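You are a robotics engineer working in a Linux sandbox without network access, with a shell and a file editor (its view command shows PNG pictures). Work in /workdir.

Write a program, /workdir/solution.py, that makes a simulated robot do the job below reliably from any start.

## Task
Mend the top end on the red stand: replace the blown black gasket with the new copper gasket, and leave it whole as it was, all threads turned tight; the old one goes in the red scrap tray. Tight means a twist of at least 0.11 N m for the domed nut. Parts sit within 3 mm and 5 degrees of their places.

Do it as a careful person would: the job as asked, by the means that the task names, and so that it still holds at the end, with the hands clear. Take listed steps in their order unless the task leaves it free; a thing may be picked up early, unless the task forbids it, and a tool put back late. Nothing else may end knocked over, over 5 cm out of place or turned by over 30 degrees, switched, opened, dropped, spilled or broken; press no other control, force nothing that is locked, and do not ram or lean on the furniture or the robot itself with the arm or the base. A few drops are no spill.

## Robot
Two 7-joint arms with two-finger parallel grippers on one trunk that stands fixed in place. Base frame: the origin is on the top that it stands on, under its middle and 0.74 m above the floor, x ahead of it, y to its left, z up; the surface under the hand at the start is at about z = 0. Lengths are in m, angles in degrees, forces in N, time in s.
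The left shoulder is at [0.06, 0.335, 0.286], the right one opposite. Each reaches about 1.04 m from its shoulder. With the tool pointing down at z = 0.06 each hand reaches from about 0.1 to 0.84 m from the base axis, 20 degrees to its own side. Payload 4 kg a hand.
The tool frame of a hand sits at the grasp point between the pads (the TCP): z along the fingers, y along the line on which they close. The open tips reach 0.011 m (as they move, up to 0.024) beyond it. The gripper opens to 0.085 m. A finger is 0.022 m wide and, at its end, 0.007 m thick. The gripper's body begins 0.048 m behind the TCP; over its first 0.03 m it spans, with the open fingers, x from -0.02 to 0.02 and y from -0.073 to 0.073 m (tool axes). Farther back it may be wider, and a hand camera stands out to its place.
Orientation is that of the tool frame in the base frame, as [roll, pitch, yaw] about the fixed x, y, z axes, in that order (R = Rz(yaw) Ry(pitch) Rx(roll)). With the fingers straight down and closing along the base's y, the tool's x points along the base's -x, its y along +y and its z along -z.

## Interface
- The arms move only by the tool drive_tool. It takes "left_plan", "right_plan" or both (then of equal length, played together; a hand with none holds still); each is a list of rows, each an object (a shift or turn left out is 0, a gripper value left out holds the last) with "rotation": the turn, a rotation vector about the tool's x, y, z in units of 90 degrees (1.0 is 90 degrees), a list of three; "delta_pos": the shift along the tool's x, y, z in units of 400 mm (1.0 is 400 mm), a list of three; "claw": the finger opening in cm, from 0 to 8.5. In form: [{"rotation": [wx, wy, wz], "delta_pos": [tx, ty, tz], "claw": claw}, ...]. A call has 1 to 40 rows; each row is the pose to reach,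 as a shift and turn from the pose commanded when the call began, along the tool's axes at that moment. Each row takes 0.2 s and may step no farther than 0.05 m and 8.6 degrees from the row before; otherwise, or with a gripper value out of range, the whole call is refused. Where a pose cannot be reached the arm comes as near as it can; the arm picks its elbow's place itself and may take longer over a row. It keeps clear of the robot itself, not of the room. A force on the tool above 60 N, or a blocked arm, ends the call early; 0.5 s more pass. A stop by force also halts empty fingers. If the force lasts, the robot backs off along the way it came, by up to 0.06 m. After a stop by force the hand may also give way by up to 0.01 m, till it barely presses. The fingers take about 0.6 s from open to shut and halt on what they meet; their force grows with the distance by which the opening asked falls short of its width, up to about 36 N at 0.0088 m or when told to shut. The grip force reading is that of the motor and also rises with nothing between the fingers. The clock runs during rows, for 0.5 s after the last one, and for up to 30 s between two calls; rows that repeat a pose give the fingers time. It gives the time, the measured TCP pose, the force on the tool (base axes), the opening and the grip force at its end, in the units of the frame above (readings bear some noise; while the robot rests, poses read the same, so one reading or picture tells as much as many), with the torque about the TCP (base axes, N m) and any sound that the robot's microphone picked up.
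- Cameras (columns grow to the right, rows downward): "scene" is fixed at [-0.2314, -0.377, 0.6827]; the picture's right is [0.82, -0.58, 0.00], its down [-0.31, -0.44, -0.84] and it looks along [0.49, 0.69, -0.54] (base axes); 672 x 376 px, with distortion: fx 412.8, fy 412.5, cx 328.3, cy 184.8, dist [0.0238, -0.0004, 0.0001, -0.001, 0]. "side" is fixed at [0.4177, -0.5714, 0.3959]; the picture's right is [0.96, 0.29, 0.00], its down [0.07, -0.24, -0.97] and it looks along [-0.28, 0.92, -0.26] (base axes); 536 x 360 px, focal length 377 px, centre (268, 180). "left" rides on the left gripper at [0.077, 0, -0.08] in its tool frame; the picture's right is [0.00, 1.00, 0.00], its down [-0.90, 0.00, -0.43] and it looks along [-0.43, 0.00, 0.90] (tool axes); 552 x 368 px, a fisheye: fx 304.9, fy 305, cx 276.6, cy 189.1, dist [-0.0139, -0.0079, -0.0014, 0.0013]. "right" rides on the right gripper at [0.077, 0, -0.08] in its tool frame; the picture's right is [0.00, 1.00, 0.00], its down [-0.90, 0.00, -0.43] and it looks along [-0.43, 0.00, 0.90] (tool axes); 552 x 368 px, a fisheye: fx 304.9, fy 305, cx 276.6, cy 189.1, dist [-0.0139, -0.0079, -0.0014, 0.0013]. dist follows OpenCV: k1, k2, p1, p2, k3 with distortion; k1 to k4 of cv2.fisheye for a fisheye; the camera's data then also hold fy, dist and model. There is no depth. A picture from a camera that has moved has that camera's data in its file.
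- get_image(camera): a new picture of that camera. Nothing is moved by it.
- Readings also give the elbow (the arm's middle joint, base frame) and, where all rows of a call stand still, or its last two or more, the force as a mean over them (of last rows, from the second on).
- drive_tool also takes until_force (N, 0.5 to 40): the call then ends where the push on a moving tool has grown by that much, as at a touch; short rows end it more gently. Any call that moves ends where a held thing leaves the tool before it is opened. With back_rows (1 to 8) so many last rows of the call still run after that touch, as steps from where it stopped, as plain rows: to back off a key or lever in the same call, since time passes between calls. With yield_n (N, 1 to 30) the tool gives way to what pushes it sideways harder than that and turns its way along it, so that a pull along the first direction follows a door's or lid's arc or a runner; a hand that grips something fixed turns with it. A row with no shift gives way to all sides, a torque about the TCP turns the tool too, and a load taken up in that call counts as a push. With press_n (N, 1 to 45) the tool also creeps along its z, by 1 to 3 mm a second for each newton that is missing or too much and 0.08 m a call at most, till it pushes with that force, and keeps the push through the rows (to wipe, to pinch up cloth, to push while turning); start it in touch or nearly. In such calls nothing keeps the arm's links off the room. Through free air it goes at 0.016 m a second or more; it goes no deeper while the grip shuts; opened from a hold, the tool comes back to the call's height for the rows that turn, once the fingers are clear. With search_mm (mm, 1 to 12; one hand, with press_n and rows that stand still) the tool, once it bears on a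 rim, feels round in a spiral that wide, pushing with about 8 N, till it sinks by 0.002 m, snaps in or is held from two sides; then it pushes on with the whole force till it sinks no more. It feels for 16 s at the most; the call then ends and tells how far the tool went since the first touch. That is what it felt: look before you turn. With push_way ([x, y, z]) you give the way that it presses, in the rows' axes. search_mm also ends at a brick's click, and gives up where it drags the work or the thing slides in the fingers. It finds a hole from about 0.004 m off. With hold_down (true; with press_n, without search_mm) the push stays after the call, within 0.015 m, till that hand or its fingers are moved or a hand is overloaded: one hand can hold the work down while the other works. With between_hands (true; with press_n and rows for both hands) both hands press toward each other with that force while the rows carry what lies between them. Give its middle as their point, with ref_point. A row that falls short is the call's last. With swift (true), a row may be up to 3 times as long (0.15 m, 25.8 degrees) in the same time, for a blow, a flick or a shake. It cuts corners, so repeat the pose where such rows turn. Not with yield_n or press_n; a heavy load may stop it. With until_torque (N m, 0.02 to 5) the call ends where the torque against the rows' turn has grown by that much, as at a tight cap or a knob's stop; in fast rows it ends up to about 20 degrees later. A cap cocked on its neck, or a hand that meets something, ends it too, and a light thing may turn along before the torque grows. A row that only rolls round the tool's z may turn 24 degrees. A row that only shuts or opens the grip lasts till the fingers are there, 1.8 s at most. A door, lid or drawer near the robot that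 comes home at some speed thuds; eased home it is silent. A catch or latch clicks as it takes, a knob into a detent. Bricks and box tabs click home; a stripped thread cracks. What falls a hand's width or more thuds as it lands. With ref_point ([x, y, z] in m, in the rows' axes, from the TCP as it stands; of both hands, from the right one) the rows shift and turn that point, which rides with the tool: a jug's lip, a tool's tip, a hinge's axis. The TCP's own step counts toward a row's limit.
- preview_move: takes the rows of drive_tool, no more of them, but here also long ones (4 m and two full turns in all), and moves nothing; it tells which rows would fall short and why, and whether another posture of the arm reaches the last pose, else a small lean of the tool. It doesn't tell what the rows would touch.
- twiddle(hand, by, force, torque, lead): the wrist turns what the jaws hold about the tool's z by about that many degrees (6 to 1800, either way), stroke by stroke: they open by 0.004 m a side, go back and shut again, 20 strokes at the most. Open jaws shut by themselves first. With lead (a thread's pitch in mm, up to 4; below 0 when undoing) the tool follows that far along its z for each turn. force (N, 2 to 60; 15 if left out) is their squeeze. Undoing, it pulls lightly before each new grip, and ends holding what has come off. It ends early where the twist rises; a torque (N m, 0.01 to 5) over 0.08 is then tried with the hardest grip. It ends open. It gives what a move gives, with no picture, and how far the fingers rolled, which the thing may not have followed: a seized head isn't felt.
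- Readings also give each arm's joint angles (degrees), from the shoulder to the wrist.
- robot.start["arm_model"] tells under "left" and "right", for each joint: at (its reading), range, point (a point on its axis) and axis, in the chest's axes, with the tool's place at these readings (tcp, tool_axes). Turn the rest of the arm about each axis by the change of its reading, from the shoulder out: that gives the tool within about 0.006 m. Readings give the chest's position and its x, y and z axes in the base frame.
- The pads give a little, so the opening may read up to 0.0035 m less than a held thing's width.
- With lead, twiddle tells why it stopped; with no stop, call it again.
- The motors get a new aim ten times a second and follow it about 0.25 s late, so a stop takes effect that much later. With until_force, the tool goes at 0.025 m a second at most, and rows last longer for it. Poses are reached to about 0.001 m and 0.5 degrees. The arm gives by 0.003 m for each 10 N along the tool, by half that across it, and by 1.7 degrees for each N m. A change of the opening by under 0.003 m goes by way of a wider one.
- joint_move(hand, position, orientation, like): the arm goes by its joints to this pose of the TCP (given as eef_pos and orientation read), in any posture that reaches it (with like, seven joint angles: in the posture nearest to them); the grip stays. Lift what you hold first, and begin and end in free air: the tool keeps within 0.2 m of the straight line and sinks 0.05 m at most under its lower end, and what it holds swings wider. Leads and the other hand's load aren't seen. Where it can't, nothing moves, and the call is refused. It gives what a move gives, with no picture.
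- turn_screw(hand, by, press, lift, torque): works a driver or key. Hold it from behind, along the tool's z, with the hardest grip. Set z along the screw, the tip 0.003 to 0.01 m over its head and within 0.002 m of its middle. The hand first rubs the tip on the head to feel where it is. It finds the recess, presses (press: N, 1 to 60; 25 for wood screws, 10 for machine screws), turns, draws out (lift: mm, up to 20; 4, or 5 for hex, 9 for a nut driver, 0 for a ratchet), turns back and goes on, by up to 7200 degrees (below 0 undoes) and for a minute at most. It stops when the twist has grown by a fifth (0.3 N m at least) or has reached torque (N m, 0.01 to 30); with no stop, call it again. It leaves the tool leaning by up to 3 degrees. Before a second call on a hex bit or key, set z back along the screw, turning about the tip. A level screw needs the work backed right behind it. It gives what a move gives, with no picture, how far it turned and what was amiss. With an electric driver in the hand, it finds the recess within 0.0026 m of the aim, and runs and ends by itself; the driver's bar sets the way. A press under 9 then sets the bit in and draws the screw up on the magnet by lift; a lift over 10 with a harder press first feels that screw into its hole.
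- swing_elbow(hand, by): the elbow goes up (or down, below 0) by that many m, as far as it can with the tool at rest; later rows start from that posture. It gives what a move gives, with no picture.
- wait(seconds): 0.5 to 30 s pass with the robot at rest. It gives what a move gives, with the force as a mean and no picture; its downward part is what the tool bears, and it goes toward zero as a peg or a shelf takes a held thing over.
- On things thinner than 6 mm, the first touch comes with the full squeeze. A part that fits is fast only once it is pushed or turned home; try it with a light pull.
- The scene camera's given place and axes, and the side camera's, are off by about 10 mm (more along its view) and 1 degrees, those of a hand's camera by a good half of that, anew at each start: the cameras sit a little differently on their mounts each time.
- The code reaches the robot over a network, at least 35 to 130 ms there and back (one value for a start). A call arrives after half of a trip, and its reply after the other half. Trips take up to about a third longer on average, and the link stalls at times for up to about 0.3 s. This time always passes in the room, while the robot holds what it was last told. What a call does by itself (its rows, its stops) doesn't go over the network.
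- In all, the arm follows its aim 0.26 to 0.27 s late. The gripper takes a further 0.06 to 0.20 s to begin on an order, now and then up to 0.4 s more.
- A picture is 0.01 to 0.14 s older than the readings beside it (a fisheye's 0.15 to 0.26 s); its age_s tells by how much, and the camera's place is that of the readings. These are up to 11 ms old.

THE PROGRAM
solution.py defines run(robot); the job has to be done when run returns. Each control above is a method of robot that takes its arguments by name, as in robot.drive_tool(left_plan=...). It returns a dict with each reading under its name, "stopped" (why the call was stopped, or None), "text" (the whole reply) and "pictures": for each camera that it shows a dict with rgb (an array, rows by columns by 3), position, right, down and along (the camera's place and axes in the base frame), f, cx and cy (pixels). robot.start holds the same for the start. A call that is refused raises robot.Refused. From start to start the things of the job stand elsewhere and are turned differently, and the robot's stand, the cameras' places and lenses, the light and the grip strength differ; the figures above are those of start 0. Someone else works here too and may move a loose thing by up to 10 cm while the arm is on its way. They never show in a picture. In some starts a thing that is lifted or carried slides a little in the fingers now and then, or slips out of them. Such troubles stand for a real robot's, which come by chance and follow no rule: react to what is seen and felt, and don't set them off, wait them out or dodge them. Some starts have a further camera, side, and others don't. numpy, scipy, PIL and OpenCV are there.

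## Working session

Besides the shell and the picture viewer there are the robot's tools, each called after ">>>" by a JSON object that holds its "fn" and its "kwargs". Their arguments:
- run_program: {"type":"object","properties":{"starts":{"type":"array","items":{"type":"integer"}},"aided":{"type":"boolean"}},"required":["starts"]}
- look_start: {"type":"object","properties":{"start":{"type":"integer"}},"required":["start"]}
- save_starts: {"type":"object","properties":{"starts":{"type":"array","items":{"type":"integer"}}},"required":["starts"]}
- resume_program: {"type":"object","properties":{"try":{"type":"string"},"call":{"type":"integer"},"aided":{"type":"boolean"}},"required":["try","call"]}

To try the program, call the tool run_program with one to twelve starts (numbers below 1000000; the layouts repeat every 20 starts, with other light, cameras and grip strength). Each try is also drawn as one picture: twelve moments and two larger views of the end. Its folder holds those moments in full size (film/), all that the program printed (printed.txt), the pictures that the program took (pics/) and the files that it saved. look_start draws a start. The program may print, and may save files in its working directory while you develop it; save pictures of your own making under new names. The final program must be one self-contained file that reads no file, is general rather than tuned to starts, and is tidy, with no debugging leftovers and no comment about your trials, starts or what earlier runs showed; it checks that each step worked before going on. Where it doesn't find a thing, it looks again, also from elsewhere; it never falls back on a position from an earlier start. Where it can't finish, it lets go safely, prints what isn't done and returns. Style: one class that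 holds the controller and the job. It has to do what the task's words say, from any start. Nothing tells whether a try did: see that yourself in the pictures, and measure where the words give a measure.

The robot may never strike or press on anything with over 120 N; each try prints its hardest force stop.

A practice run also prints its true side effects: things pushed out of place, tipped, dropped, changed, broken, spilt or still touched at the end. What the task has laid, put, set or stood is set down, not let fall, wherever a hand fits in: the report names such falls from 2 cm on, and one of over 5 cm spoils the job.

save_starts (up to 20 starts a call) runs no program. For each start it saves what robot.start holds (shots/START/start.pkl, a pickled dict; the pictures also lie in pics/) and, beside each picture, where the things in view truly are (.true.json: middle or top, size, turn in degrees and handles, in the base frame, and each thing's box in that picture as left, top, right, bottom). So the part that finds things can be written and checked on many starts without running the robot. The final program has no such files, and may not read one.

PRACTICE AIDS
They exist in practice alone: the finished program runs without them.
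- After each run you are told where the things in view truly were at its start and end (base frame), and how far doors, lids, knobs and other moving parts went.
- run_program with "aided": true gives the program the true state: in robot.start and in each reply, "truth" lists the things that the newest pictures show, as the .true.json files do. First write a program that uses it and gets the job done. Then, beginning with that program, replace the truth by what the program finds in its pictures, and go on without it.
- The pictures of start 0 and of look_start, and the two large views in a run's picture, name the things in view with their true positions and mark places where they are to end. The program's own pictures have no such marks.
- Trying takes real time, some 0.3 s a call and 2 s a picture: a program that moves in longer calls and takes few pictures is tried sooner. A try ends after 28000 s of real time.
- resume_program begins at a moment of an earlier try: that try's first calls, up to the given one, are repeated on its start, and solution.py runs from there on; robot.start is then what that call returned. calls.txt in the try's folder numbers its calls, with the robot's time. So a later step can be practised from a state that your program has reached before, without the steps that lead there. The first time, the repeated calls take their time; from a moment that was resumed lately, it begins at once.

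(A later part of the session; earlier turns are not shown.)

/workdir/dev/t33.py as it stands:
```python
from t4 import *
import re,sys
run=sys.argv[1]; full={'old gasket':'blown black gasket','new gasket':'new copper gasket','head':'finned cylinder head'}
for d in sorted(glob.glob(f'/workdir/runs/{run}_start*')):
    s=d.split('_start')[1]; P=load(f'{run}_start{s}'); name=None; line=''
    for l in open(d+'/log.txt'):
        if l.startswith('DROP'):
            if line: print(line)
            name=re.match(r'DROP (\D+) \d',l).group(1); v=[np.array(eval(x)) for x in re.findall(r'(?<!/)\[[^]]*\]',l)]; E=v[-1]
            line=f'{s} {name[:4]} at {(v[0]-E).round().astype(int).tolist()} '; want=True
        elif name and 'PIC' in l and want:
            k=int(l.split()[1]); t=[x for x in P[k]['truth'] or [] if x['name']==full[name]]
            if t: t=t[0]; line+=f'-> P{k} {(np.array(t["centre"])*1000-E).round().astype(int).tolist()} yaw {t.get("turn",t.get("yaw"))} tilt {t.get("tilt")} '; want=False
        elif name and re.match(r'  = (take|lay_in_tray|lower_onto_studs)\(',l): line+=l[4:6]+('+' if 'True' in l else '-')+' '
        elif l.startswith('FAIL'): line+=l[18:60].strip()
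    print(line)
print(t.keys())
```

>>> {"fn": "run_program", "kwargs": {"starts": [120,121,122,124,126,127,128,131,133,136,137,139], "aided": true}}

```text
start 120: the program ran to its end; ended at 704 s after 298 calls; force stops 0; side effects: none; picture: runs/028_start120/film.png
truly, at the start (base frame, m): new copper gasket middle [0.328, 0.023, 0.021], turned -78.0 degrees; finned cylinder head middle [0.184, 0.208, 0.129], turned -90.0 degrees; camshaft middle [0.185, 0.215, 0.151], turned -90.0 degrees; rocker carrier middle [0.185, 0.205, 0.162], turned -90.0 degrees; domed nut middle [0.161, 0.234, 0.182], turned -90.0 degrees; domed nut middle [0.209, 0.234, 0.182], turned -90.0 degrees; domed nut middle [0.161, 0.176, 0.182], turned -90.0 degrees; domed nut middle [0.209, 0.176, 0.182], turned -90.0 degrees; blown black gasket middle [0.185, 0.195, 0.097], turned -90.0 degrees; scrap tray top [0.172, 0.015, 0.004], turned -90.0 degrees; top end leaflet middle [0.511, 0.147, 0.133], turned -94.0 degrees; wooden gasket rest middle [0.325, 0.038, 0.01], turned -78.0 degrees; ramp plate middle [0.35, -0.15, 0.007], turned -90.0 degrees
truly, at the end (base frame, m): new copper gasket middle [0.328, 0.151, 0.033], turned -175.0 degrees; finned cylinder head middle [0.317, 0.207, 0.032], turned -90.0 degrees; camshaft middle [0.318, 0.213, 0.054], turned -90.0 degrees; rocker carrier middle [0.318, 0.204, 0.065], turned -89.0 degrees; domed nut middle [0.04, 0.191, 0.009], turned 120.0 degrees; domed nut middle [0.213, 0.322, 0.009], turned 0.0 degrees; domed nut middle [0.066, 0.127, 0.009], turned 31.0 degrees; domed nut middle [0.282, 0.113, 0.009], turned -150.0 degrees; blown black gasket middle [0.172, 0.025, 0.005], turned -91.0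 degrees; scrap tray top [0.172, 0.015, 0.004], turned -90.0 degrees; steel parts pan middle [0.315, 0.38, 0.008], turned -90.0 degrees; red scrap tray middle [0.172, 0.015, 0.012], turned -90.0 degrees; top end leaflet middle [0.511, 0.147, 0.133], turned -94.0 degrees; wooden gasket rest middle [0.325, 0.038, 0.01], turned -78.0 degrees; beige shorts middle [0.038, 0.711, 0.028], its own corners (two of the hem, then the upper outer ends) [[-0.037, 0.703, 0.001], [0.053, 0.804, 0.002], [0.003, 0.761, 0.023], [0.137, 0.75, 0.001]], the middle of its top edge [0.099, 0.765, 0.017], 20% lying open
old ok {'old gasket': 2}
RuntimeError('the new gasket is nowhere to be seen')

start 121: the program ran to its end; ended at 899 s after 424 calls; force stops 0; side effects: blown gasket was dropped, not set down; blown black gasket was let fall 19 cm into its place; picture: runs/028_start121/film.png
truly, at the start (base frame, m): new copper gasket middle [0.415, -0.07, 0.021], turned -90.0 degrees; finned cylinder head middle [0.284, 0.108, 0.129], turned -90.0 degrees; camshaft middle [0.285, 0.115, 0.151], turned -90.0 degrees; rocker carrier middle [0.285, 0.105, 0.162], turned -90.0 degrees; domed nut middle [0.261, 0.134, 0.182], turned -90.0 degrees; domed nut middle [0.309, 0.134, 0.182], turned -90.0 degrees; domed nut middle [0.261, 0.076, 0.182], turned -90.0 degrees; domed nut middle [0.309, 0.076, 0.182], turned -90.0 degrees; blown black gasket middle [0.285, 0.095, 0.097], turned -90.0 degrees; scrap tray top [0.281, -0.058, 0.004], turned -99.0 degrees; steel parts pan middle [0.415, 0.28, 0.008], turned -90.0 degrees; top end leaflet middle [0.596, 0.035, 0.133], turned -86.0 degrees
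truly, at the end (base frame, m): new copper gasket middle [0.282, 0.096, 0.172], turned -90.0 degrees; finned cylinder head middle [0.154, 0.108, 0.032], turned -90.0 degrees; camshaft middle [0.156, 0.114, 0.054], turned -90.0 degrees; rocker carrier middle [0.155, 0.105, 0.065], turned -90.0 degrees; domed nut middle [0.191, 0.222, 0.009], turned -165.0 degrees; domed nut middle [0.331, 0.243, 0.009], turned 90.0 degrees; domed nut middle [0.175, -0.011, 0.009], turned -75.0 degrees; domed nut middle [0.397, 0.026, 0.009], turned -135.0 degrees; blown black gasket middle [0.282, -0.049, 0.005], turned -98.0 degrees; scrap tray top [0.282, -0.058, 0.004], turned -99.0 degrees; red scrap tray middle [0.282, -0.058, 0.012], turned -99.0 degrees; wooden gasket rest middle [0.415, -0.055, 0.01], turned -90.0 degrees; top end leaflet middle [0.596, 0.035, 0.133], turned -86.0 degrees; beige shorts middle [0.138, 0.611, 0.028], its own corners (two of the hem, then the upper outer ends) [[0.063, 0.603, 0.001], [0.153, 0.704, 0.002], [0.103, 0.661, 0.023], [0.237, 0.65, 0.001]], the middle of its top edge [0.199, 0.665, 0.017], 20% lying open; steel parts pan middle [0.415, 0.28, 0.008], turned -90.0 degrees; long steel sleeve middle [0.275, -0.255, 0.02], turned -90.0 degrees
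old ok {'old gasket': 0}
RuntimeError('the new gasket does not go onto its seat')

start 122: the program ran to its end; ended at 909 s after 442 calls; force stops 0; side effects: none; picture: runs/028_start122/film.png
truly, at the start (base frame, m): new copper gasket middle [0.308, 0.114, 0.021], turned -104.0 degrees; finned cylinder head middle [0.184, 0.209, 0.129], turned -90.0 degrees; camshaft middle [0.185, 0.215, 0.151], turned -90.0 degrees; rocker carrier middle [0.185, 0.205, 0.162], turned -90.0 degrees; domed nut middle [0.161, 0.234, 0.182], turned -90.0 degrees; domed nut middle [0.209, 0.234, 0.182], turned -90.0 degrees; domed nut middle [0.161, 0.176, 0.182], turned -90.0 degrees; domed nut middle [0.209, 0.176, 0.182], turned -90.0 degrees; blown black gasket middle [0.185, 0.195, 0.097], turned -90.0 degrees; scrap tray top [0.172, 0.015, 0.004], turned -90.0 degrees; top end leaflet middle [0.502, 0.215, 0.133], turned -95.0 degrees; wooden gasket rest middle [0.312, 0.129, 0.01], turned -104.0 degrees; red scrap tray middle [0.172, 0.015, 0.012], turned -90.0 degrees; steel parts pan middle [0.315, 0.38, 0.008], turned -90.0 degrees; ramp plate middle [0.35, -0.15, 0.007], turned -90.0 degrees; black starter ratchet middle [0.25, -0.15, 0.005], turned -90.0 degrees
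truly, at the end (base frame, m): new copper gasket middle [0.186, 0.194, 0.097], turned -90.0 degrees; finned cylinder head middle [0.183, 0.209, 0.129], turned -90.0 degrees; camshaft middle [0.184, 0.215, 0.151], turned -90.0 degrees; rocker carrier middle [0.185, 0.205, 0.162], turned -91.0 degrees; domed nut middle [0.076, 0.171, 0.009], turned -15.0 degrees; domed nut middle [0.302, 0.28, 0.009], turned 15.0 degrees; domed nut middle [-0.05, 0.229, 0.009], turned -150.0 degrees; domed nut middle [0.284, -0.021, 0.009], turned 15.0 degrees; blown black gasket middle [0.172, 0.025, 0.005], turned -91.0 degrees; scrap tray top [0.172, 0.015, 0.004], turned -90.0 degrees; wooden gasket rest middle [0.323, 0.123, 0.01], turned -103.0 degrees; red scrap tray middle [0.172, 0.015, 0.012], turned -90.0 degrees; steel parts pan middle [0.315, 0.38, 0.008], turned -90.0 degrees; top end leaflet middle [0.502, 0.215, 0.133], turned -95.0 degrees; beige shorts middle [0.037, 0.711, 0.028], its own corners (two of the hem, then the upper outer ends) [[-0.037, 0.703, 0.001], [0.053, 0.804, 0.002], [0.003, 0.761, 0.023], [0.137, 0.75, 0.001]], the middle of its top edge [0.099, 0.765, 0.017], 20% lying open; long steel sleeve middle [0.175, -0.155, 0.02], turned -90.0 degrees
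old ok {'old gasket': 2}
new ok
head ok

start 124: the program ran to its end; ended at 819 s after 378 calls; force stops 0; side effects: none; picture: runs/028_start124/film.png
truly, at the start (base frame, m): new copper gasket middle [0.313, -0.055, 0.021], turned -88.0 degrees; finned cylinder head middle [0.184, 0.108, 0.129], turned -90.0 degrees; camshaft middle [0.185, 0.115, 0.151], turned -90.0 degrees; rocker carrier middle [0.185, 0.105, 0.162], turned -90.0 degrees; domed nut middle [0.161, 0.134, 0.182], turned -90.0 degrees; domed nut middle [0.209, 0.134, 0.182], turned -90.0 degrees; domed nut middle [0.161, 0.076, 0.182], turned -90.0 degrees; domed nut middle [0.209, 0.076, 0.182], turned -90.0 degrees; blown black gasket middle [0.185, 0.095, 0.097], turned -90.0 degrees; scrap tray top [0.172, -0.085, 0.004], turned -90.0 degrees; top end leaflet middle [0.501, 0.054, 0.133], turned -85.0 degrees; steel parts pan middle [0.315, 0.28, 0.008], turned -90.0 degrees; wooden gasket rest middle [0.313, -0.039, 0.01], turned -88.0 degrees
truly, at the end (base frame, m): new copper gasket middle [0.185, 0.094, 0.097], turned -90.0 degrees; finned cylinder head middle [0.185, 0.108, 0.129], turned -90.0 degrees; camshaft middle [0.186, 0.115, 0.151], turned -90.0 degrees; rocker carrier middle [0.185, 0.105, 0.162], turned -90.0 degrees; domed nut middle [0.057, 0.189, 0.009], turned -165.0 degrees; domed nut middle [0.221, 0.229, 0.009], turned 30.0 degrees; domed nut middle [0.054, 0.131, 0.009], turned 29.0 degrees; domed nut middle [0.39, -0.053, 0.009], turned 120.0 degrees; blown black gasket middle [0.181, -0.091, 0.005], turned 88.0 degrees; scrap tray top [0.18, -0.085, 0.004], turned -92.0 degrees; red scrap tray middle [0.18, -0.085, 0.012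], turned -92.0 degrees; wooden gasket rest middle [0.313, -0.04, 0.01], turned -88.0 degrees; steel parts pan middle [0.315, 0.28, 0.008], turned -90.0 degrees; top end leaflet middle [0.501, 0.054, 0.133], turned -85.0 degrees; beige shorts middle [0.038, 0.611, 0.028], its own corners (two of the hem, then the upper outer ends) [[-0.037, 0.603, 0.001], [0.053, 0.704, 0.002], [0.003, 0.661, 0.023], [0.137, 0.65, 0.001]], the middle of its top edge [0.099, 0.665, 0.017], 20% lying open; long steel sleeve middle [0.175, -0.255, 0.02], turned -90.0 degrees
old ok {'old gasket': 2}
new ok
head ok

start 126: the program ran to its end; ended at 771 s after 359 calls; force stops 0; side effects: none; picture: runs/028_start126/film.png
truly, at the start (base frame, m): new copper gasket middle [0.318, 0.024, 0.021], turned -97.0 degrees; finned cylinder head middle [0.184, 0.159, 0.129], turned -90.0 degrees; camshaft middle [0.185, 0.165, 0.151], turned -90.0 degrees; rocker carrier middle [0.185, 0.155, 0.162], turned -90.0 degrees; domed nut middle [0.161, 0.184, 0.182], turned -90.0 degrees; domed nut middle [0.209, 0.184, 0.182], turned -90.0 degrees; domed nut middle [0.161, 0.126, 0.182], turned -90.0 degrees; domed nut middle [0.209, 0.126, 0.182], turned -90.0 degrees; blown black gasket middle [0.185, 0.145, 0.097], turned -90.0 degrees; scrap tray top [0.172, -0.035, 0.004], turned -90.0 degrees; top end leaflet middle [0.496, 0.204, 0.133], turned -94.0 degrees; wooden gasket rest middle [0.32, 0.04, 0.01], turned -97.0 degrees; red scrap tray middle [0.172, -0.035, 0.012], turned -90.0 degrees; ramp plate middle [0.35, -0.2, 0.007], turned -90.0 degrees; steel parts pan middle [0.315, 0.33, 0.008], turned -90.0 degrees; black starter ratchet middle [0.25,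 -0.2, 0.005], turned -90.0 degrees
truly, at the end (base frame, m): new copper gasket middle [0.223, 0.103, 0.097], turned -73.0 degrees; finned cylinder head middle [0.184, 0.158, 0.129], turned -90.0 degrees; camshaft middle [0.185, 0.165, 0.151], turned -90.0 degrees; rocker carrier middle [0.185, 0.156, 0.162], turned -90.0 degrees; domed nut middle [0.057, 0.187, 0.009], turned -165.0 degrees; domed nut middle [0.235, 0.295, 0.009], turned -45.0 degrees; domed nut middle [0.054, 0.136, 0.009], turned 30.0 degrees; domed nut middle [0.392, -0.053, 0.009], turned 120.0 degrees; blown black gasket middle [0.177, -0.046, 0.005], turned 90.0 degrees; scrap tray top [0.175, -0.035, 0.004], turned -91.0 degrees; wooden gasket rest middle [0.32, 0.04, 0.01], turned -97.0 degrees; red scrap tray middle [0.175, -0.035, 0.012], turned -91.0 degrees; steel parts pan middle [0.315, 0.33, 0.008], turned -90.0 degrees; top end leaflet middle [0.496, 0.204, 0.133], turned -94.0 degrees; beige shorts middle [0.037, 0.661, 0.028], its own corners (two of the hem, then the upper outer ends) [[-0.037, 0.653, 0.001], [0.053, 0.754, 0.002], [0.003, 0.711, 0.023], [0.137, 0.7, 0.001]], the middle of its top edge [0.099, 0.715, 0.017], 20% lying open; long steel sleeve middle [0.175, -0.205, 0.02], turned -90.0 degrees
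old ok {'old gasket': 0}
new ok
head ok

start 127: the program ran to its end; ended at 736 s after 311 calls; force stops 0; side effects: none; picture: runs/028_start127/film.png
truly, at the start (base frame, m): new copper gasket middle [0.412, 0.085, 0.021], turned -90.0 degrees; finned cylinder head middle [0.284, 0.209, 0.129], turned -90.0 degrees; camshaft middle [0.285, 0.215, 0.151], turned -90.0 degrees; rocker carrier middle [0.285, 0.205, 0.162], turned -90.0 degrees; domed nut middle [0.261, 0.234, 0.182], turned -90.0 degrees; domed nut middle [0.309, 0.234, 0.182], turned -90.0 degrees; domed nut middle [0.261, 0.176, 0.182], turned -90.0 degrees; domed nut middle [0.309, 0.176, 0.182], turned -90.0 degrees; blown black gasket middle [0.285, 0.195, 0.097], turned -90.0 degrees; scrap tray top [0.272, 0.015, 0.004], turned -90.0 degrees; top end leaflet middle [0.585, 0.192, 0.133], turned -91.0 degrees; wooden gasket rest middle [0.412, 0.1, 0.01], turned -90.0 degrees
truly, at the end (base frame, m): new copper gasket middle [0.284, 0.194, 0.097], turned -90.0 degrees; finned cylinder head middle [0.089, 0.135, 0.032], turned -89.0 degrees; camshaft middle [0.09, 0.142, 0.054], turned -89.0 degrees; rocker carrier middle [0.09, 0.133, 0.065], turned -89.0 degrees; domed nut middle [0.22, 0.319, 0.009], turned 45.0 degrees; domed nut middle [0.392, 0.251, 0.009], turned -90.0 degrees; domed nut middle [0.167, 0.088, 0.009], turned -75.0 degrees; domed nut middle [0.416, 0.182, 0.009], turned -150.0 degrees; blown black gasket middle [0.27, 0.024, 0.005], turned -90.0 degrees; scrap tray top [0.272, 0.015, 0.004], turned -90.0 degrees; wooden gasket rest middle [0.412, 0.1, 0.01], turned -90.0 degrees; top end leaflet middle [0.585, 0.192, 0.133], turned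 -91.0 degrees; steel parts pan middle [0.415, 0.38, 0.008], turned -90.0 degrees; red scrap tray middle [0.272, 0.015, 0.012], turned -90.0 degrees; beige shorts middle [0.137, 0.711, 0.028], its own corners (two of the hem, then the upper outer ends) [[0.063, 0.703, 0.001], [0.153, 0.804, 0.002], [0.103, 0.761, 0.023], [0.237, 0.75, 0.001]], the middle of its top edge [0.199, 0.765, 0.017], 20% lying open
old ok {'old gasket': 2}
new ok
RuntimeError('the head is out of reach')

start 128: the program ran to its end; ended at 844 s after 383 calls; force stops 0; side effects: none; picture: runs/028_start128/film.png
truly, at the start (base frame, m): new copper gasket middle [0.315, 0.127, 0.021], turned -95.0 degrees; finned cylinder head middle [0.184, 0.259, 0.129], turned -90.0 degrees; camshaft middle [0.185, 0.265, 0.151], turned -90.0 degrees; rocker carrier middle [0.185, 0.255, 0.162], turned -90.0 degrees; domed nut middle [0.161, 0.284, 0.182], turned -90.0 degrees; domed nut middle [0.209, 0.284, 0.182], turned -90.0 degrees; domed nut middle [0.161, 0.226, 0.182], turned -90.0 degrees; domed nut middle [0.209, 0.226, 0.182], turned -90.0 degrees; blown black gasket middle [0.185, 0.245, 0.097], turned -90.0 degrees; scrap tray top [0.172, 0.065, 0.004], turned -90.0 degrees; top end leaflet middle [0.498, 0.257, 0.133], turned -89.0 degrees; wooden gasket rest middle [0.317, 0.142, 0.01], turned -95.0 degrees; ramp plate middle [0.35, -0.1, 0.007], turned -90.0 degrees; black starter ratchet middle [0.25, -0.1, 0.005], turned -90.0 degrees; red scrap tray middle [0.172, 0.065, 0.012], turned -90.0 degrees; long steel sleeve middle [0.175, -0.105, 0.02], turned -90.0 degrees
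truly, at the end (base frame, m): new copper gasket middle [0.185, 0.244, 0.097], turned -90.0 degrees; finned cylinder head middle [0.336, 0.309, 0.028], turned -83.0 degrees; camshaft middle [0.427, 0.288, 0.017], turned -85.0 degrees; rocker carrier middle [0.425, 0.185, 0.025], turned 173.0 degrees; domed nut middle [0.077, 0.187, 0.009], turned -120.0 degrees; domed nut middle [0.031, 0.186, 0.009], turned 150.0 degrees; domed nut middle [0.057, 0.134, 0.009], turned -90.0 degrees; domed nut middle [0.379, 0.021, 0.009], turned 89.0 degrees; blown black gasket middle [0.168, 0.075, 0.005], turned -90.0 degrees; scrap tray top [0.172, 0.065, 0.004], turned -90.0 degrees; steel parts pan middle [0.315, 0.439, 0.008], turned -87.0 degrees; wooden gasket rest middle [0.317, 0.142, 0.01], turned -95.0 degrees; red scrap tray middle [0.172, 0.065, 0.012], turned -90.0 degrees; top end leaflet middle [0.552, 0.257, 0.133], turned -90.0 degrees; beige shorts middle [0.037, 0.761, 0.028], its own corners (two of the hem, then the upper outer ends) [[-0.037, 0.753, 0.001], [0.053, 0.854, 0.002], [0.003, 0.811, 0.023], [0.137, 0.8, 0.001]], the middle of its top edge [0.099, 0.815, 0.017], 20% lying open
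old ok {'old gasket': 2}
new ok
RuntimeError('the head is out of reach')

start 131: the program ran to its end; ended at 815 s after 363 calls; force stops 0; side effects: none; picture: runs/028_start131/film.png
truly, at the start (base frame, m): new copper gasket middle [0.415, -0.05, 0.021], turned -100.0 degrees; finned cylinder head middle [0.284, 0.159, 0.129], turned -90.0 degrees; camshaft middle [0.285, 0.165, 0.151], turned -90.0 degrees; rocker carrier middle [0.285, 0.155, 0.162], turned -90.0 degrees; domed nut middle [0.261, 0.184, 0.182], turned -90.0 degrees; domed nut middle [0.309, 0.184, 0.182], turned -90.0 degrees; domed nut middle [0.261, 0.126, 0.182], turned -90.0 degrees; domed nut middle [0.309, 0.126, 0.182], turned -90.0 degrees; blown black gasket middle [0.285, 0.145, 0.097], turned -90.0 degrees; scrap tray top [0.272, -0.035, 0.004], turned -90.0 degrees; steel parts pan middle [0.415, 0.33, 0.008], turned -90.0 degrees; top end leaflet middle [0.587, 0.115, 0.133], turned -90.0 degrees; wooden gasket rest middle [0.418, -0.035, 0.01], turned -100.0 degrees; folded grey shorts middle [0.442, 0.662, 0.024], turned 1.0 degrees; ramp plate middle [0.45, -0.2, 0.007], turned -90.0 degrees; black starter ratchet middle [0.35, -0.2, 0.005], turned -90.0 degrees
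truly, at the end (base frame, m): new copper gasket middle [0.285, 0.145, 0.097], turned -90.0 degrees; finned cylinder head middle [0.381, 0.152, 0.033], turned -87.0 degrees; camshaft middle [0.422, 0.047, 0.016], turned 121.0 degrees; rocker carrier middle [0.481, 0.214, 0.025], turned -8.0 degrees; domed nut middle [0.188, 0.268, 0.009], turned -45.0 degrees; domed nut middle [0.325, 0.284, 0.009], turned 75.0 degrees; domed nut middle [0.168, 0.038, 0.009], turned -75.0 degrees; domed nut middle [0.381, 0.054, 0.009], turned 15.0 degrees; blown black gasket middle [0.271, -0.024, 0.005], turned -89.0 degrees; scrap tray top [0.272, -0.035, 0.004], turned -90.0 degrees; red scrap tray middle [0.272, -0.035, 0.012], turned -90.0 degrees; wooden gasket rest middle [0.417, -0.04, 0.01], turned -100.0 degrees; steel parts pan middle [0.414, 0.332, 0.008], turned -90.0 degrees; top end leaflet middle [0.608, 0.115, 0.133], turned -91.0 degrees; beige shorts middle [0.137, 0.661, 0.028], its own corners (two of the hem, then the upper outer ends) [[0.063, 0.653, 0.001], [0.153, 0.754, 0.002], [0.103, 0.711, 0.023], [0.237, 0.7, 0.001]], the middle of its top edge [0.199, 0.715, 0.017], 20% lying open; long steel sleeve middle [0.275, -0.205, 0.02], turned -90.0 degrees
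old ok {'old gasket': 2}
new ok
RuntimeError('the head is out of reach')

start 133: the program ran to its end; ended at 845 s after 359 calls; force stops 0; side effects: blown gasket was dropped, not set down; blown black gasket was let fall 23 cm into its place; picture: runs/028_start133/film.png
truly, at the start (base frame, m): new copper gasket middle [0.405, -0.081, 0.021], turned -99.0 degrees; finned cylinder head middle [0.284, 0.108, 0.129], turned -90.0 degrees; camshaft middle [0.285, 0.115, 0.151], turned -90.0 degrees; rocker carrier middle [0.285, 0.105, 0.162], turned -90.0 degrees; domed nut middle [0.261, 0.134, 0.182], turned -90.0 degrees; domed nut middle [0.309, 0.134, 0.182], turned -90.0 degrees; domed nut middle [0.261, 0.076, 0.182], turned -90.0 degrees; domed nut middle [0.309, 0.076, 0.182], turned -90.0 degrees; blown black gasket middle [0.285, 0.095, 0.097], turned -90.0 degrees; scrap tray top [0.272, -0.085, 0.004], turned -90.0 degrees; steel parts pan middle [0.415, 0.28, 0.008], turned -90.0 degrees; top end leaflet middle [0.603, 0.129, 0.133], turned -86.0 degrees; wooden gasket rest middle [0.408, -0.066, 0.01], turned -99.0 degrees; red scrap tray middle [0.272, -0.085, 0.012], turned -90.0 degrees; long steel sleeve middle [0.275, -0.255, 0.02], turned -90.0 degrees; black starter ratchet middle [0.35, -0.25, 0.005], turned -90.0 degrees
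truly, at the end (base frame, m): new copper gasket middle [0.286, 0.094, 0.097], turned -90.0 degrees; finned cylinder head middle [0.284, 0.109, 0.129], turned -90.0 degrees; camshaft middle [0.284, 0.116, 0.151], turned -90.0 degrees; rocker carrier middle [0.285, 0.106, 0.162], turned -90.0 degrees; domed nut middle [0.19, 0.222, 0.009], turned -165.0 degrees; domed nut middle [0.336, 0.249, 0.009], turned 120.0 degrees; domed nut middle [0.169, -0.012, 0.009], turned -75.0 degrees; domed nut middle [0.381, 0.021, 0.009], turned -150.0 degrees; blown black gasket middle [0.272, -0.078, 0.005], turned -90.0 degrees; scrap tray top [0.272, -0.085, 0.004], turned -90.0 degrees; red scrap tray middle [0.272, -0.085, 0.012], turned -90.0 degrees; wooden gasket rest middle [0.408, -0.066, 0.01], turned -99.0 degrees; steel parts pan middle [0.415, 0.28, 0.008], turned -90.0 degrees; top end leaflet middle [0.603, 0.129, 0.133], turned -86.0 degrees; beige shorts middle [0.138, 0.611, 0.028], its own corners (two of the hem, then the upper outer ends) [[0.063, 0.603, 0.001], [0.153, 0.704, 0.002], [0.103, 0.661, 0.023], [0.237, 0.65, 0.001]], the middle of its top edge [0.199, 0.665, 0.017], 20% lying open; long steel sleeve middle [0.275, -0.255, 0.02], turned -90.0 degrees
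old ok {'old gasket': 1}
new ok
head ok

start 136: the program ran to its end; ended at 653 s after 254 calls; force stops 0; side effects: none; picture: runs/028_start136/film.png
truly, at the start (base frame, m): new copper gasket middle [0.346, 0.028, 0.021], turned -92.0 degrees; finned cylinder head middle [0.234, 0.209, 0.129], turned -90.0 degrees; camshaft middle [0.235, 0.215, 0.151], turned -90.0 degrees; rocker carrier middle [0.235, 0.205, 0.162], turned -90.0 degrees; domed nut middle [0.211, 0.234, 0.182], turned -90.0 degrees; domed nut middle [0.259, 0.234, 0.182], turned -90.0 degrees; domed nut middle [0.211, 0.176, 0.182], turned -90.0 degrees; domed nut middle [0.259, 0.176, 0.182], turned -90.0 degrees; blown black gasket middle [0.235, 0.195, 0.097], turned -90.0 degrees; scrap tray top [0.222, 0.015, 0.004], turned -90.0 degrees; top end leaflet middle [0.529, 0.251, 0.133], turned -90.0 degrees; wooden gasket rest middle [0.347, 0.043, 0.01], turned -92.0 degrees; steel parts pan middle [0.365, 0.38, 0.008], turned -90.0 degrees; folded grey shorts middle [0.392, 0.712, 0.024], turned 1.0 degrees; ramp plate middle [0.4, -0.15, 0.007], turned -90.0 degrees; folded grey shorts middle [0.406, 0.705, 0.008], turned -1.0 degrees
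truly, at the end (base frame, m): new copper gasket middle [0.344, 0.027, 0.021], turned -90.0 degrees; finned cylinder head middle [0.367, 0.208, 0.032], turned -90.0 degrees; camshaft middle [0.367, 0.214, 0.054], turned -90.0 degrees; rocker carrier middle [0.368, 0.204, 0.065], turned -90.0 degrees; domed nut middle [0.104, 0.193, 0.009], turned -165.0 degrees; domed nut middle [0.224, 0.321, 0.009], turned 0.0 degrees; domed nut middle [0.119, 0.095, 0.009], turned -75.0 degrees; domed nut middle [0.338, 0.122, 0.009], turned -150.0 degrees; blown black gasket middle [0.223, 0.022, 0.005], turned -91.0 degrees; scrap tray top [0.222, 0.015, 0.004], turned -90.0 degrees; steel parts pan middle [0.365, 0.38, 0.008], turned -90.0 degrees; top end leaflet middle [0.529, 0.251, 0.133], turned -90.0 degrees; wooden gasket rest middle [0.347, 0.043, 0.01], turned -92.0 degrees; red scrap tray middle [0.222, 0.015, 0.012], turned -90.0 degrees; beige shorts middle [0.087, 0.711, 0.028], its own corners (two of the hem, then the upper outer ends) [[0.013, 0.703, 0.001], [0.103, 0.804, 0.002], [0.053, 0.761, 0.023], [0.187, 0.75, 0.001]], the middle of its top edge [0.149, 0.765, 0.017], 20% lying open
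old ok {'old gasket': 2}
RuntimeError('the new gasket is nowhere to be seen')

start 137: the program ran to its end; ended at 934 s after 393 calls; force stops 0; side effects: none; picture: runs/028_start137/film.png
truly, at the start (base frame, m): new copper gasket middle [0.306, -0.109, 0.021], turned -101.0 degrees; finned cylinder head middle [0.184, 0.109, 0.129], turned -90.0 degrees; camshaft middle [0.185, 0.115, 0.151], turned -90.0 degrees; rocker carrier middle [0.185, 0.105, 0.162], turned -90.0 degrees; domed nut middle [0.161, 0.134, 0.182], turned -90.0 degrees; domed nut middle [0.209, 0.134, 0.182], turned -90.0 degrees; domed nut middle [0.161, 0.076, 0.182], turned -90.0 degrees; domed nut middle [0.209, 0.076, 0.182], turned -90.0 degrees; blown black gasket middle [0.185, 0.095, 0.097], turned -90.0 degrees; scrap tray top [0.172, -0.085, 0.004], turned -90.0 degrees; top end leaflet middle [0.496, 0.034, 0.133], turned -87.0 degrees; steel parts pan middle [0.315, 0.28, 0.008], turned -90.0 degrees; wooden gasket rest middle [0.309, -0.094, 0.01], turned -101.0 degrees
truly, at the end (base frame, m): new copper gasket middle [0.185, 0.095, 0.097], turned -90.0 degrees; finned cylinder head middle [0.401, 0.117, 0.041], turned -66.0 degrees; camshaft middle [0.416, 0.127, 0.016], turned -79.0 degrees; rocker carrier middle [0.27, 0.159, 0.025], turned -1.0 degrees; domed nut middle [0.057, 0.189, 0.009], turned -165.0 degrees; domed nut middle [0.222, 0.227, 0.009], turned 30.0 degrees; domed nut middle [0.055, 0.133, 0.009], turned 30.0 degrees; domed nut middle [0.282, -0.006, 0.009], turned -164.0 degrees; blown black gasket middle [0.171, -0.091, 0.005], turned 90.0 degrees; scrap tray top [0.172, -0.086, 0.004], turned -90.0 degrees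; beige shorts middle [0.037, 0.611, 0.028], its own corners (two of the hem, then the upper outer ends) [[-0.037, 0.603, 0.001], [0.053, 0.704, 0.002], [0.003, 0.661, 0.023], [0.137, 0.65, 0.001]], the middle of its top edge [0.099, 0.665, 0.017], 20% lying open; top end leaflet middle [0.54, 0.028, 0.133], turned -94.0 degrees; wooden gasket rest middle [0.309, -0.094, 0.01], turned -101.0 degrees
old ok {'old gasket': 1}
new ok
RuntimeError('the head is nowhere to be seen')

start 139: the program ran to its end; ended at 753 s after 322 calls; force stops 0; side effects: blown gasket was dropped, not set down; blown black gasket was let fall 21 cm into its place; picture: runs/028_start139/film.png
truly, at the start (base frame, m): new copper gasket middle [0.389, -0.083, 0.021], turned -73.0 degrees; finned cylinder head middle [0.234, 0.108, 0.129], turned -90.0 degrees; camshaft middle [0.235, 0.115, 0.151], turned -90.0 degrees; rocker carrier middle [0.235, 0.105, 0.162], turned -90.0 degrees; domed nut middle [0.211, 0.134, 0.182], turned -90.0 degrees; domed nut middle [0.259, 0.134, 0.182], turned -90.0 degrees; domed nut middle [0.211, 0.076, 0.182], turned -90.0 degrees; domed nut middle [0.259, 0.076, 0.182], turned -90.0 degrees; blown black gasket middle [0.235, 0.095, 0.097], turned -90.0 degrees; scrap tray top [0.222, -0.085, 0.004], turned -90.0 degrees; steel parts pan middle [0.365, 0.28, 0.008], turned -90.0 degrees; top end leaflet middle [0.554, 0.035, 0.133], turned -90.0 degrees; wooden gasket rest middle [0.384, -0.069, 0.01], turned -73.0 degrees; red scrap tray middle [0.222, -0.085, 0.012], turned -90.0 degrees
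truly, at the end (base frame, m): new copper gasket middle [0.389, -0.084, 0.021], turned -72.0 degrees; finned cylinder head middle [0.365, 0.106, 0.032], turned -90.0 degrees; camshaft middle [0.367, 0.113, 0.054], turned -90.0 degrees; rocker carrier middle [0.366, 0.103, 0.065], turned -90.0 degrees; domed nut middle [0.118, 0.198, 0.009], turned -150.0 degrees; domed nut middle [0.283, 0.244, 0.009], turned -45.0 degrees; domed nut middle [0.126, 0.101, 0.009], turned 90.0 degrees; domed nut middle [0.331, -0.001, 0.009], turned -136.0 degrees; blown black gasket middle [0.32, 0.006, 0.011], turned 166.0 degrees; scrap tray top [0.218, -0.085, 0.004], turned -89.0 degrees; red scrap tray middle [0.218, -0.085, 0.012], turned -89.0 degrees; wooden gasket rest middle [0.384, -0.069, 0.01], turned -73.0 degrees; top end leaflet middle [0.554, 0.035, 0.133], turned -90.0 degrees; beige shorts middle [0.088, 0.611, 0.028], its own corners (two of the hem, then the upper outer ends) [[0.013, 0.603, 0.001], [0.103, 0.704, 0.002], [0.053, 0.661, 0.023], [0.187, 0.65, 0.001]], the middle of its top edge [0.149, 0.665, 0.017], 20% lying open; long steel sleeve middle [0.225, -0.255, 0.02], turned -90.0 degrees; black starter ratchet middle [0.3, -0.25, 0.005], turned -90.0 degrees
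RuntimeError('the old gasket does not get into the tray')
```

```bash
cd /workdir/dev; python t33.py 028 2>&1 | cut -c1-220; echo; grep -nE "DROP|= (spot|take|approach|see_held|lower_onto|lay_in|put_down)|PIC" ../runs/028_start126/log.txt | sed -n '/DROP new/,$p' | cut -c1-210 | head -60
```

```text
120 new  at [-1, -3, 222] lo- -> P23 [151, -138, 18] yaw -160.0 tilt 164 ta+ 
120 new  at [82, -51, 214] lo- -> P27 [142, -54, 33] yaw -175.0 tilt 114 'the new gasket is nowhere to be seen')
121 old  at [-2, -144, 153] -> P18 [-4, -160, 5] yaw -98.0 tilt 0 
121 old  at [-3, -144, 117] -> P19 [-4, -160, 5] yaw -98.0 tilt 0 la- ta+ la+ ta+ 
121 new  at [1, -1, 196] lo- -> P29 [-4, -10, 169] yaw -90.0 tilt 29 ta- ta- ta- ta- ta- ta- ta- ta- ta- 'the new gasket does not go onto its seat'
122 new  at [40, -27, 221] 
122 new  at [26, -15, 221] lo- -> P23 [154, -96, 21] yaw -132.0 tilt 180 ta+ lo+ ta+ 
122 head at [-206, -66, 203] 
122 head at [-94, -113, 203] lo- -> P31 [-205, -65, 32] yaw -89.0 tilt 0 ta- ta+ lo- ta+ lo- ta+ lo- ta+ lo+ 
124 new  at [79, -94, 222] 
124 new  at [66, 6, 222] lo- -> P27 [75, -124, 23] yaw -104.0 tilt 3 ta+ lo+ ta+ 
124 head at [137, -2, 108] 
124 head at [135, -2, 202] lo- -> P37 [133, 0, 32] yaw -89.0 tilt 0 ta+ lo+ 
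126 old  at [64, -104, 223] 
126 old  at [-13, -208, 58] -> P18 [49, -96, 24] yaw -172.0 tilt 4 la- ta+ la+ ta+ 
126 new  at [5, 0, 222] lo- -> P28 [30, -46, 80] yaw -85.0 tilt 45 ta+ 
126 head at [130, 6, 179] 
126 head at [-2, 0, 205] lo- -> P32 [132, 8, 32] yaw -90.0 tilt 0 ta+ lo+ 
127 new  at [127, -110, 152] 
127 new  at [62, -54, 222] lo- -> P23 [128, -136, 21] yaw -103.0 tilt 0 ta+ lo+ ta+ 
127 head at [-172, -64, 202] 
127 head at [-65, -56, 203] lo- -> P31 [-195, -70, 32] yaw -89.0 tilt 0 'the head is out of reach')
128 new  at [131, -116, 223] 
128 new  at [70, -57, 221] lo- -> P23 [139, -149, 21] yaw -87.0 tilt 0 ta+ lo+ ta+ 
128 head at [67, 2, 202] 
128 head at [93, -26, 201] lo- -> P31 [152, 55, 28] yaw -83.0 tilt 155 'the head is out of reach')
131 new  at [0, 1, 198] lo- -> P23 [1, -11, 97] yaw -89.0 tilt 0 ta+ 
131 head at [67, -1, 204] 
131 head at [0, 1, 197] lo- -> P27 [96, -3, 33] yaw -87.0 tilt 2 ta- ta- ta- ta- 'the head is out of reach')
133 old  at [-16, -171, 279] -> P19 [-16, -200, 5] yaw -89.0 tilt 0 la- ta+ la+ ta+ 
133 new  at [122, -175, 221] 
133 new  at [28, -28, 221] lo- -> P30 [119, -194, 21] yaw -106.0 tilt 0 ta+ lo+ ta+ 
133 head at [-130, -3, 84] 
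133 head at [-130, -3, 202] lo- -> P41 [-132, 0, 32] yaw -90.0 tilt 0 ta+ lo+ 
136 new  at [112, -167, 220] 
136 new  at [57, -84, 221] lo- -> P23 [108, -179, 21] yaw -90.0 tilt 0 'the new gasket is nowhere to be seen')
137 old  at [-14, -209, 44] -> P18 [-15, -196, 5] yaw 90.0 tilt 0 la- ta- ta+ la+ ta+ 
137 new  at [98, -163, 222] 
137 new  at [0, 1, 197] lo- -> P30 [119, -229, 21] yaw -121.0 tilt 0 ta+ lo+ ta+ 
137 head at [2, 1, 204] -> P41 [9, 3, 213] yaw -90.0 tilt 0 lo- 
137 head at [118, -4, 192] -> P42 [215, 12, 41] yaw -66.0 tilt 144 'the head is nowhere to be seen')
139 old  at [78, -89, 223] -> P18 [85, -100, 11] yaw 166.0 tilt 14 la- ta- ta- ta- ta- ta- ta- ta- ta- ta- 'the old gasket does not get into the tray
dict_keys(['name', 'centre', 'size', 'yaw', 'tilt', 'foot_top_z'])

280:DROP new gasket 18 26 [190.6,154.1,222.2]/[-0.2,0.0,-0.1] engine [185.6,154.5,0.0]
285:  = lower_onto_studs([185.6,155.2,96.0]/[0.0,0.0,0.1] 0.021 3) -> False 
288:  = put_down() -> None 
291:   PIC 28 put_on_new_gasket.approach
292:  = spot(new gasket [184.4,155.3,197.1] 0.030) -> [185.8,154.8,94.5]/[0.0,0.0,0.0] 
295:   PIC 29 put_on_new_gasket.approach
296:  = spot(new gasket [185.8,154.8,94.5] 0.030) -> [185.5,154.9,94.8]/[0.0,0.0,-0.2] 
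297:  = approach(new gasket) -> ([185.5,154.9,94.8]/[0.0,0.0,-0.2] ([185.3,85.3,112.7] 89.849 15)) 
300:   PIC 30 put_on_head.approach
301:  = spot(head [318.5,159.8,0.2] 0.030) -> [318.1,159.7,-0.1]/[0.0,0.0,0.1] 
302:  = approach(head) -> ([318.1,159.7,-0.1]/[0.0,0.0,0.1] ([318.1,161.7,59.4] 90.096 0)) 
308:   PIC 31 take.see_held
309:  = see_held() -> True [317.1,160.1,12.7]/[-0.0,0.1,-0.1] rel [-1.1,0.4,58.6]/[-179.9,-0.2,90.4]
310:  = take(head [318.1,159.7,-0.1]/[0.0,0.0,0.1] ([318.1,161.7,59.4] 90.096 0)) -> True 
312:DROP head 6 23 [315.1,160.5,178.9]/[0.1,0.1,-0.1] engine [185.6,154.5,0.0]
315:DROP head 16 20 [184.0,154.2,204.9]/[0.1,-0.0,0.3] engine [185.6,154.5,0.0]
320:  = lower_onto_studs([185.6,154.5,97.0]/[0.0,0.0,0.0] 0.065 8) -> False 
324:  = put_down() -> None 
328:   PIC 32 put_on_head.approach
329:  = spot(head [185.3,154.6,200.3] 0.030) -> [188.6,182.6,-2.1]/[0.0,0.0,89.9] 
333:   PIC 33 put_on_head.approach
334:  = spot(head [188.6,182.6,-2.1] 0.030) -> [176.0,178.7,-4.8]/[0.0,0.0,-90.9] 
338:   PIC 34 put_on_head.approach
339:  = spot(head [176.0,178.7,-4.8] 0.030) -> [198.7,173.9,-0.9]/[0.0,0.0,-179.7] 
342:   PIC 35 put_on_head.approach
343:  = spot(head [198.7,173.9,-0.9] 0.030) -> None 
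344:  = spot(head [198.7,173.9,-0.9] 0.330) -> [320.2,158.1,-2.1]/[0.0,0.0,0.3] 
346:   PIC 36 put_on_head.approach
347:  = spot(head [320.2,158.1,-2.1] 0.030) -> [319.0,159.0,1.8]/[0.0,0.0,0.2] 
348:  = approach(head) -> ([319.0,159.0,1.8]/[0.0,0.0,0.2] ([318.9,161.0,61.3] 90.235 0)) 
355:   PIC 37 take.see_held
356:  = see_held() -> True [319.6,161.4,11.7]/[1.6,0.1,0.1] rel [0.9,-0.3,61.1]/[-178.1,-0.1,89.8]
357:  = take(head [319.0,159.0,1.8]/[0.0,0.0,0.2] ([318.9,161.0,61.3] 90.235 0)) -> True 
361:   PIC 38 lower_onto_studs.see_held
362:  = see_held() -> True [186.1,155.3,196.9]/[-0.1,0.2,-0.0] rel [0.7,-0.2,60.9]/[-178.3,-0.1,89.7]
367:   PIC 39 lower_onto_studs.see_held
368:  = see_held() -> True [185.9,154.2,97.8]/[-0.6,0.0,-0.1] rel [0.5,0.4,60.6]/[-179.0,-0.1,89.7]
370:  = lower_onto_studs([185.6,154.5,97.0]/[0.0,0.0,0.0] 0.065 8) -> True 
373:   PIC 40 put_on_head.approach
374:  = spot(head [185.9,154.2,97.8] 0.030) -> [185.6,155.1,96.7]/[0.0,0.0,-0.3] 
375:  = approach(head) -> ([185.6,155.1,96.7]/[0.0,0.0,-0.3] ([185.7,157.1,156.2] 89.746 0)) 
```

```bash
cd /workdir/dev; grep -nE "DROP|= (spot|take|approach|see_held|lower_onto|lay_in|put_down)|PIC" ../runs/028_start136/log.txt | sed -n '/lay_in_tray() -> True/,$p' | cut -c1-210 | head -60; cat t4.py; cat tools.py | head -60
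```

```text
207:  = lay_in_tray() -> True 
209:   PIC 20 scrap_old_gasket
210:  = spot(scrap tray [223.0,16.2,0.0] 0.030) -> [222.2,15.4,0.0]/[0.0,0.0,-179.8] 
211:  = spot(old gasket [223.3,33.5,11.0] 0.030) -> [223.0,33.5,3.1]/[0.0,0.0,-0.8] 
216:   PIC 21 put_on_new_gasket.approach
217:  = spot(new gasket [346.9,38.6,22.7] 0.030) -> [347.0,38.6,20.2]/[0.0,0.0,-2.3] 
218:  = approach(new gasket) -> ([347.0,38.6,20.2]/[0.0,0.0,-2.3] ([344.2,-30.9,38.1] 87.660 15)) 
224:   PIC 22 take.see_held
225:  = see_held() -> True [347.2,38.6,31.6]/[-0.0,-0.0,-1.8] rel [62.8,-0.3,36.1]/[165.0,0.0,89.7]
226:  = take(new gasket [347.0,38.6,20.2]/[0.0,0.0,-2.3] ([344.2,-30.9,38.1] 87.660 15)) -> True 
228:DROP new gasket 9 27 [347.5,39.0,220.1]/[-0.1,-0.1,-1.8] engine [235.5,205.6,0.0]
231:DROP new gasket 6 21 [292.9,121.2,221.0]/[-0.4,-0.1,-1.8] engine [235.5,205.6,0.0]
234:  = lower_onto_studs([235.2,205.7,96.0]/[0.0,0.0,0.1] 0.021 3) -> False 
237:  = put_down() -> None 
239:   PIC 23 put_on_new_gasket.approach
240:  = spot(new gasket [235.3,205.2,196.6] 0.030) -> [250.2,199.0,60.7]/[0.0,0.0,179.8] 
244:   PIC 24 put_on_new_gasket.approach
245:  = spot(new gasket [250.2,199.0,60.7] 0.030) -> None 
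246:  = spot(new gasket [250.2,199.0,60.7] 0.330) -> None 
263:  = approach RAISED RuntimeError('the new gasket is nowhere to be seen')
283:  = put_down() -> None 
from t2 import *
def setup2(run,s):
    P=load(f'{run}_start{s}'); c=ctl(P[0]); c.mount,c.engine,c.poses,c.bench,c.taken=pickle.load(open(f'/workdir/runs/{run}_start{s}/state.pkl','rb')); c.gasket_seat=raised(c.engine,GASKET_SEAT); return c,P
def sw(c,v,pts):
    ok=c.visible(v,pts); return np.median(c.sample(v,c.project(v,pts[ok])[None])[0],axis=0).round(2).tolist() if ok.any() else None
if __name__=='__main__':
  ims=[]
  for s in (31,47,48,57,60,61,64,39):
    c,P=setup2('014',s); out=[]
    for p in P:
        v=view(c,p); T=truth(v,OLD_GASKET)
        if p['tag'].startswith('scrap') and T and len(out)<5 and p['right_grasp_force']<5:
            if s==31: T=c.gasket_seat
            out.append((round(T[0][2],2),sw(c,v,T[0]+OLD_GASKET['swatch']@T[1].T)[1]))
    p=[p for p in P if p['tag']=='take.see_held'][0]; v=view(c,p)
    strip=c.engine[0]+np.array([(x,0.0492,0.096) for x in np.arange(-0.02,0.021,0.005)])@c.engine[1].T
    fin=c.engine[0]+np.array([(x,0.055,0.094) for x in np.arange(-0.02,0.021,0.005)])@c.engine[1].T
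    print(s,str(out).replace('np.float64',''),'strip',sw(c,v,strip),sw(c,v,fin))
    ims.append(crop(fixed(p,c.mount),strip[4],50,4,0.7))
  c,P=setup2('014',61)
  for p in P:
    if p['tag'].endswith(('park_nut','fetch_nut')) and apart(np.array(p['right_eef_pos']),np.array([0.1746,0.0449,0]))<0.01: ims.append(crop(fixed(p,c.mount),np.array([0.1746,0.0449,0.01]),50,4,1))
  montage(ims,4,'a')
  c,P=setup2('014',47); v=view(c,P[17]); near=c.poses['scrap tray']
  for g in [near,*c.search(v,TRAY,near[0],0.03)]:
    f=c.fit([v],TRAY,g); print(g[0].round(3),f[0].round(4),round(c.agreement(v,TRAY,f),2),c.outline(v,TRAY,f)[0].mean().round(2))
import pickle,glob,sys,os
import numpy as np, cv2
from scipy.spatial.transform import Rotation as Rot
def load(run,pat='*'):
    d=f'/workdir/runs/{run}'
    return [pickle.load(open(f,'rb')) for f in sorted(glob.glob(f'{d}/v{pat}.pkl'))]
def cam_axes(p):
    return np.array([p['right'],p['down'],p['along']],float).T
def project(p,X,C=None,A=None):
    C=np.array(p['position']) if C is None else C
    A=cam_axes(p) if A is None else A
    v=(np.atleast_2d(X)-C)@A
    if p.get('model')=='fisheye':
        r=np.hypot(v[:,0],v[:,1]); th=np.arctan2(r,v[:,2]); k=p['dist']
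        td=th*(1+k[0]*th**2+k[1]*th**4+k[2]*th**6+k[3]*th**8)
        s=td/np.maximum(r,1e-12)
        return np.c_[p['f']*v[:,0]*s+p['cx'],p['fy']*v[:,1]*s+p['cy']]
    x=v[:,0]/v[:,2];y=v[:,1]/v[:,2]
    if p.get('model')=='radial':
        k=p['dist'];r2=x*x+y*y;g=1+k[0]*r2+k[1]*r2*r2+k[4]*r2**3
        x,y=x*g+2*k[2]*x*y+k[3]*(r2+2*x*x),y*g+k[2]*(r2+2*y*y)+2*k[3]*x*y
    return np.c_[p['f']*x+p['cx'],p.get('fy',p['f'])*y+p['cy']]
def crop(p,X,half=100,zoom=3,gamma=1.0):
    u,v=project(p,X)[0]
    M=np.array([[zoom,0,-(u-half)*zoom],[0,zoom,-(v-half)*zoom]],float)
    im=cv2.warpAffine(p['rgb'],M,(int(2*half*zoom),int(2*half*zoom)),flags=cv2.INTER_CUBIC)
    return (255*(im/255.)**gamma).astype(np.uint8)
def montage(ims,cols,name,labels=None):
    h=max(i.shape[0] for i in ims);w=max(i.shape[1] for i in ims)
    rows=(len(ims)+cols-1)//cols
    W=np.zeros((rows*h,cols*w,3),np.uint8)
    for k,i in enumerate(ims):
        if i.ndim==2: i=np.dstack([i]*3)
        i=np.ascontiguousarray(i)
        if labels: 
            i=i.copy(); cv2.putText(i,str(labels[k]),(3,14),0,0.5,(255,255,0),1,cv2.LINE_AA)
        W[(k//cols)*h:(k//cols)*h+i.shape[0],(k%cols)*w:(k%cols)*w+i.shape[1]]=i
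    cv2.imwrite(f'/workdir/pics/{name}.png',W[:,:,::-1])
from scipy.optimize import least_squares
def rays_cam(p,uv):
    uv=np.atleast_2d(uv).astype(float)
    x=(uv[:,0]-p['cx'])/p['f'];y=(uv[:,1]-p['cy'])/p['fy'];td=np.hypot(x,y);th=td.copy();k=p['dist']
    for i in range(6): th=td/(1+k[0]*th**2+k[1]*th**4+k[2]*th**6+k[3]*th**8)
    s=np.sin(th)/np.maximum(td,1e-9)
    return np.c_[x*s,y*s,np.cos(th)]
def corr(p,m):
    A=Rot.from_matrix(cam_axes(p)).as_matrix()
    return np.array(p['position'])+A@m[:3],A@Rot.from_rotvec(m[3:6]).as_matrix()
def fixed(p,m):
    C,A=corr(p,m);q=dict(p);q['position']=C;q['right'],q['down'],q['along']=A.T;return q
def sift_cal(P,verbose=True):
    sift=cv2.SIFT_create(contrastThreshold=0.02,enable_precise_upscale=True)
    F=[]
    for p in P:
        g=cv2.cvtColor(p['rgb'],cv2.COLOR_RGB2GRAY);mask=np.full(g.shape,255,np.uint8);mask[225:]=0
        k,d=sift.detectAndCompute(g,mask);F.append((rays_cam(p,[x.pt for x in k]),d))
    M=[];bf=cv2.BFMatcher()
    for i in range(len(P)):
        for j in range(i):
            if np.linalg.norm(np.array(P[i]['position'])-P[j]['position'])<0.03: continue
```

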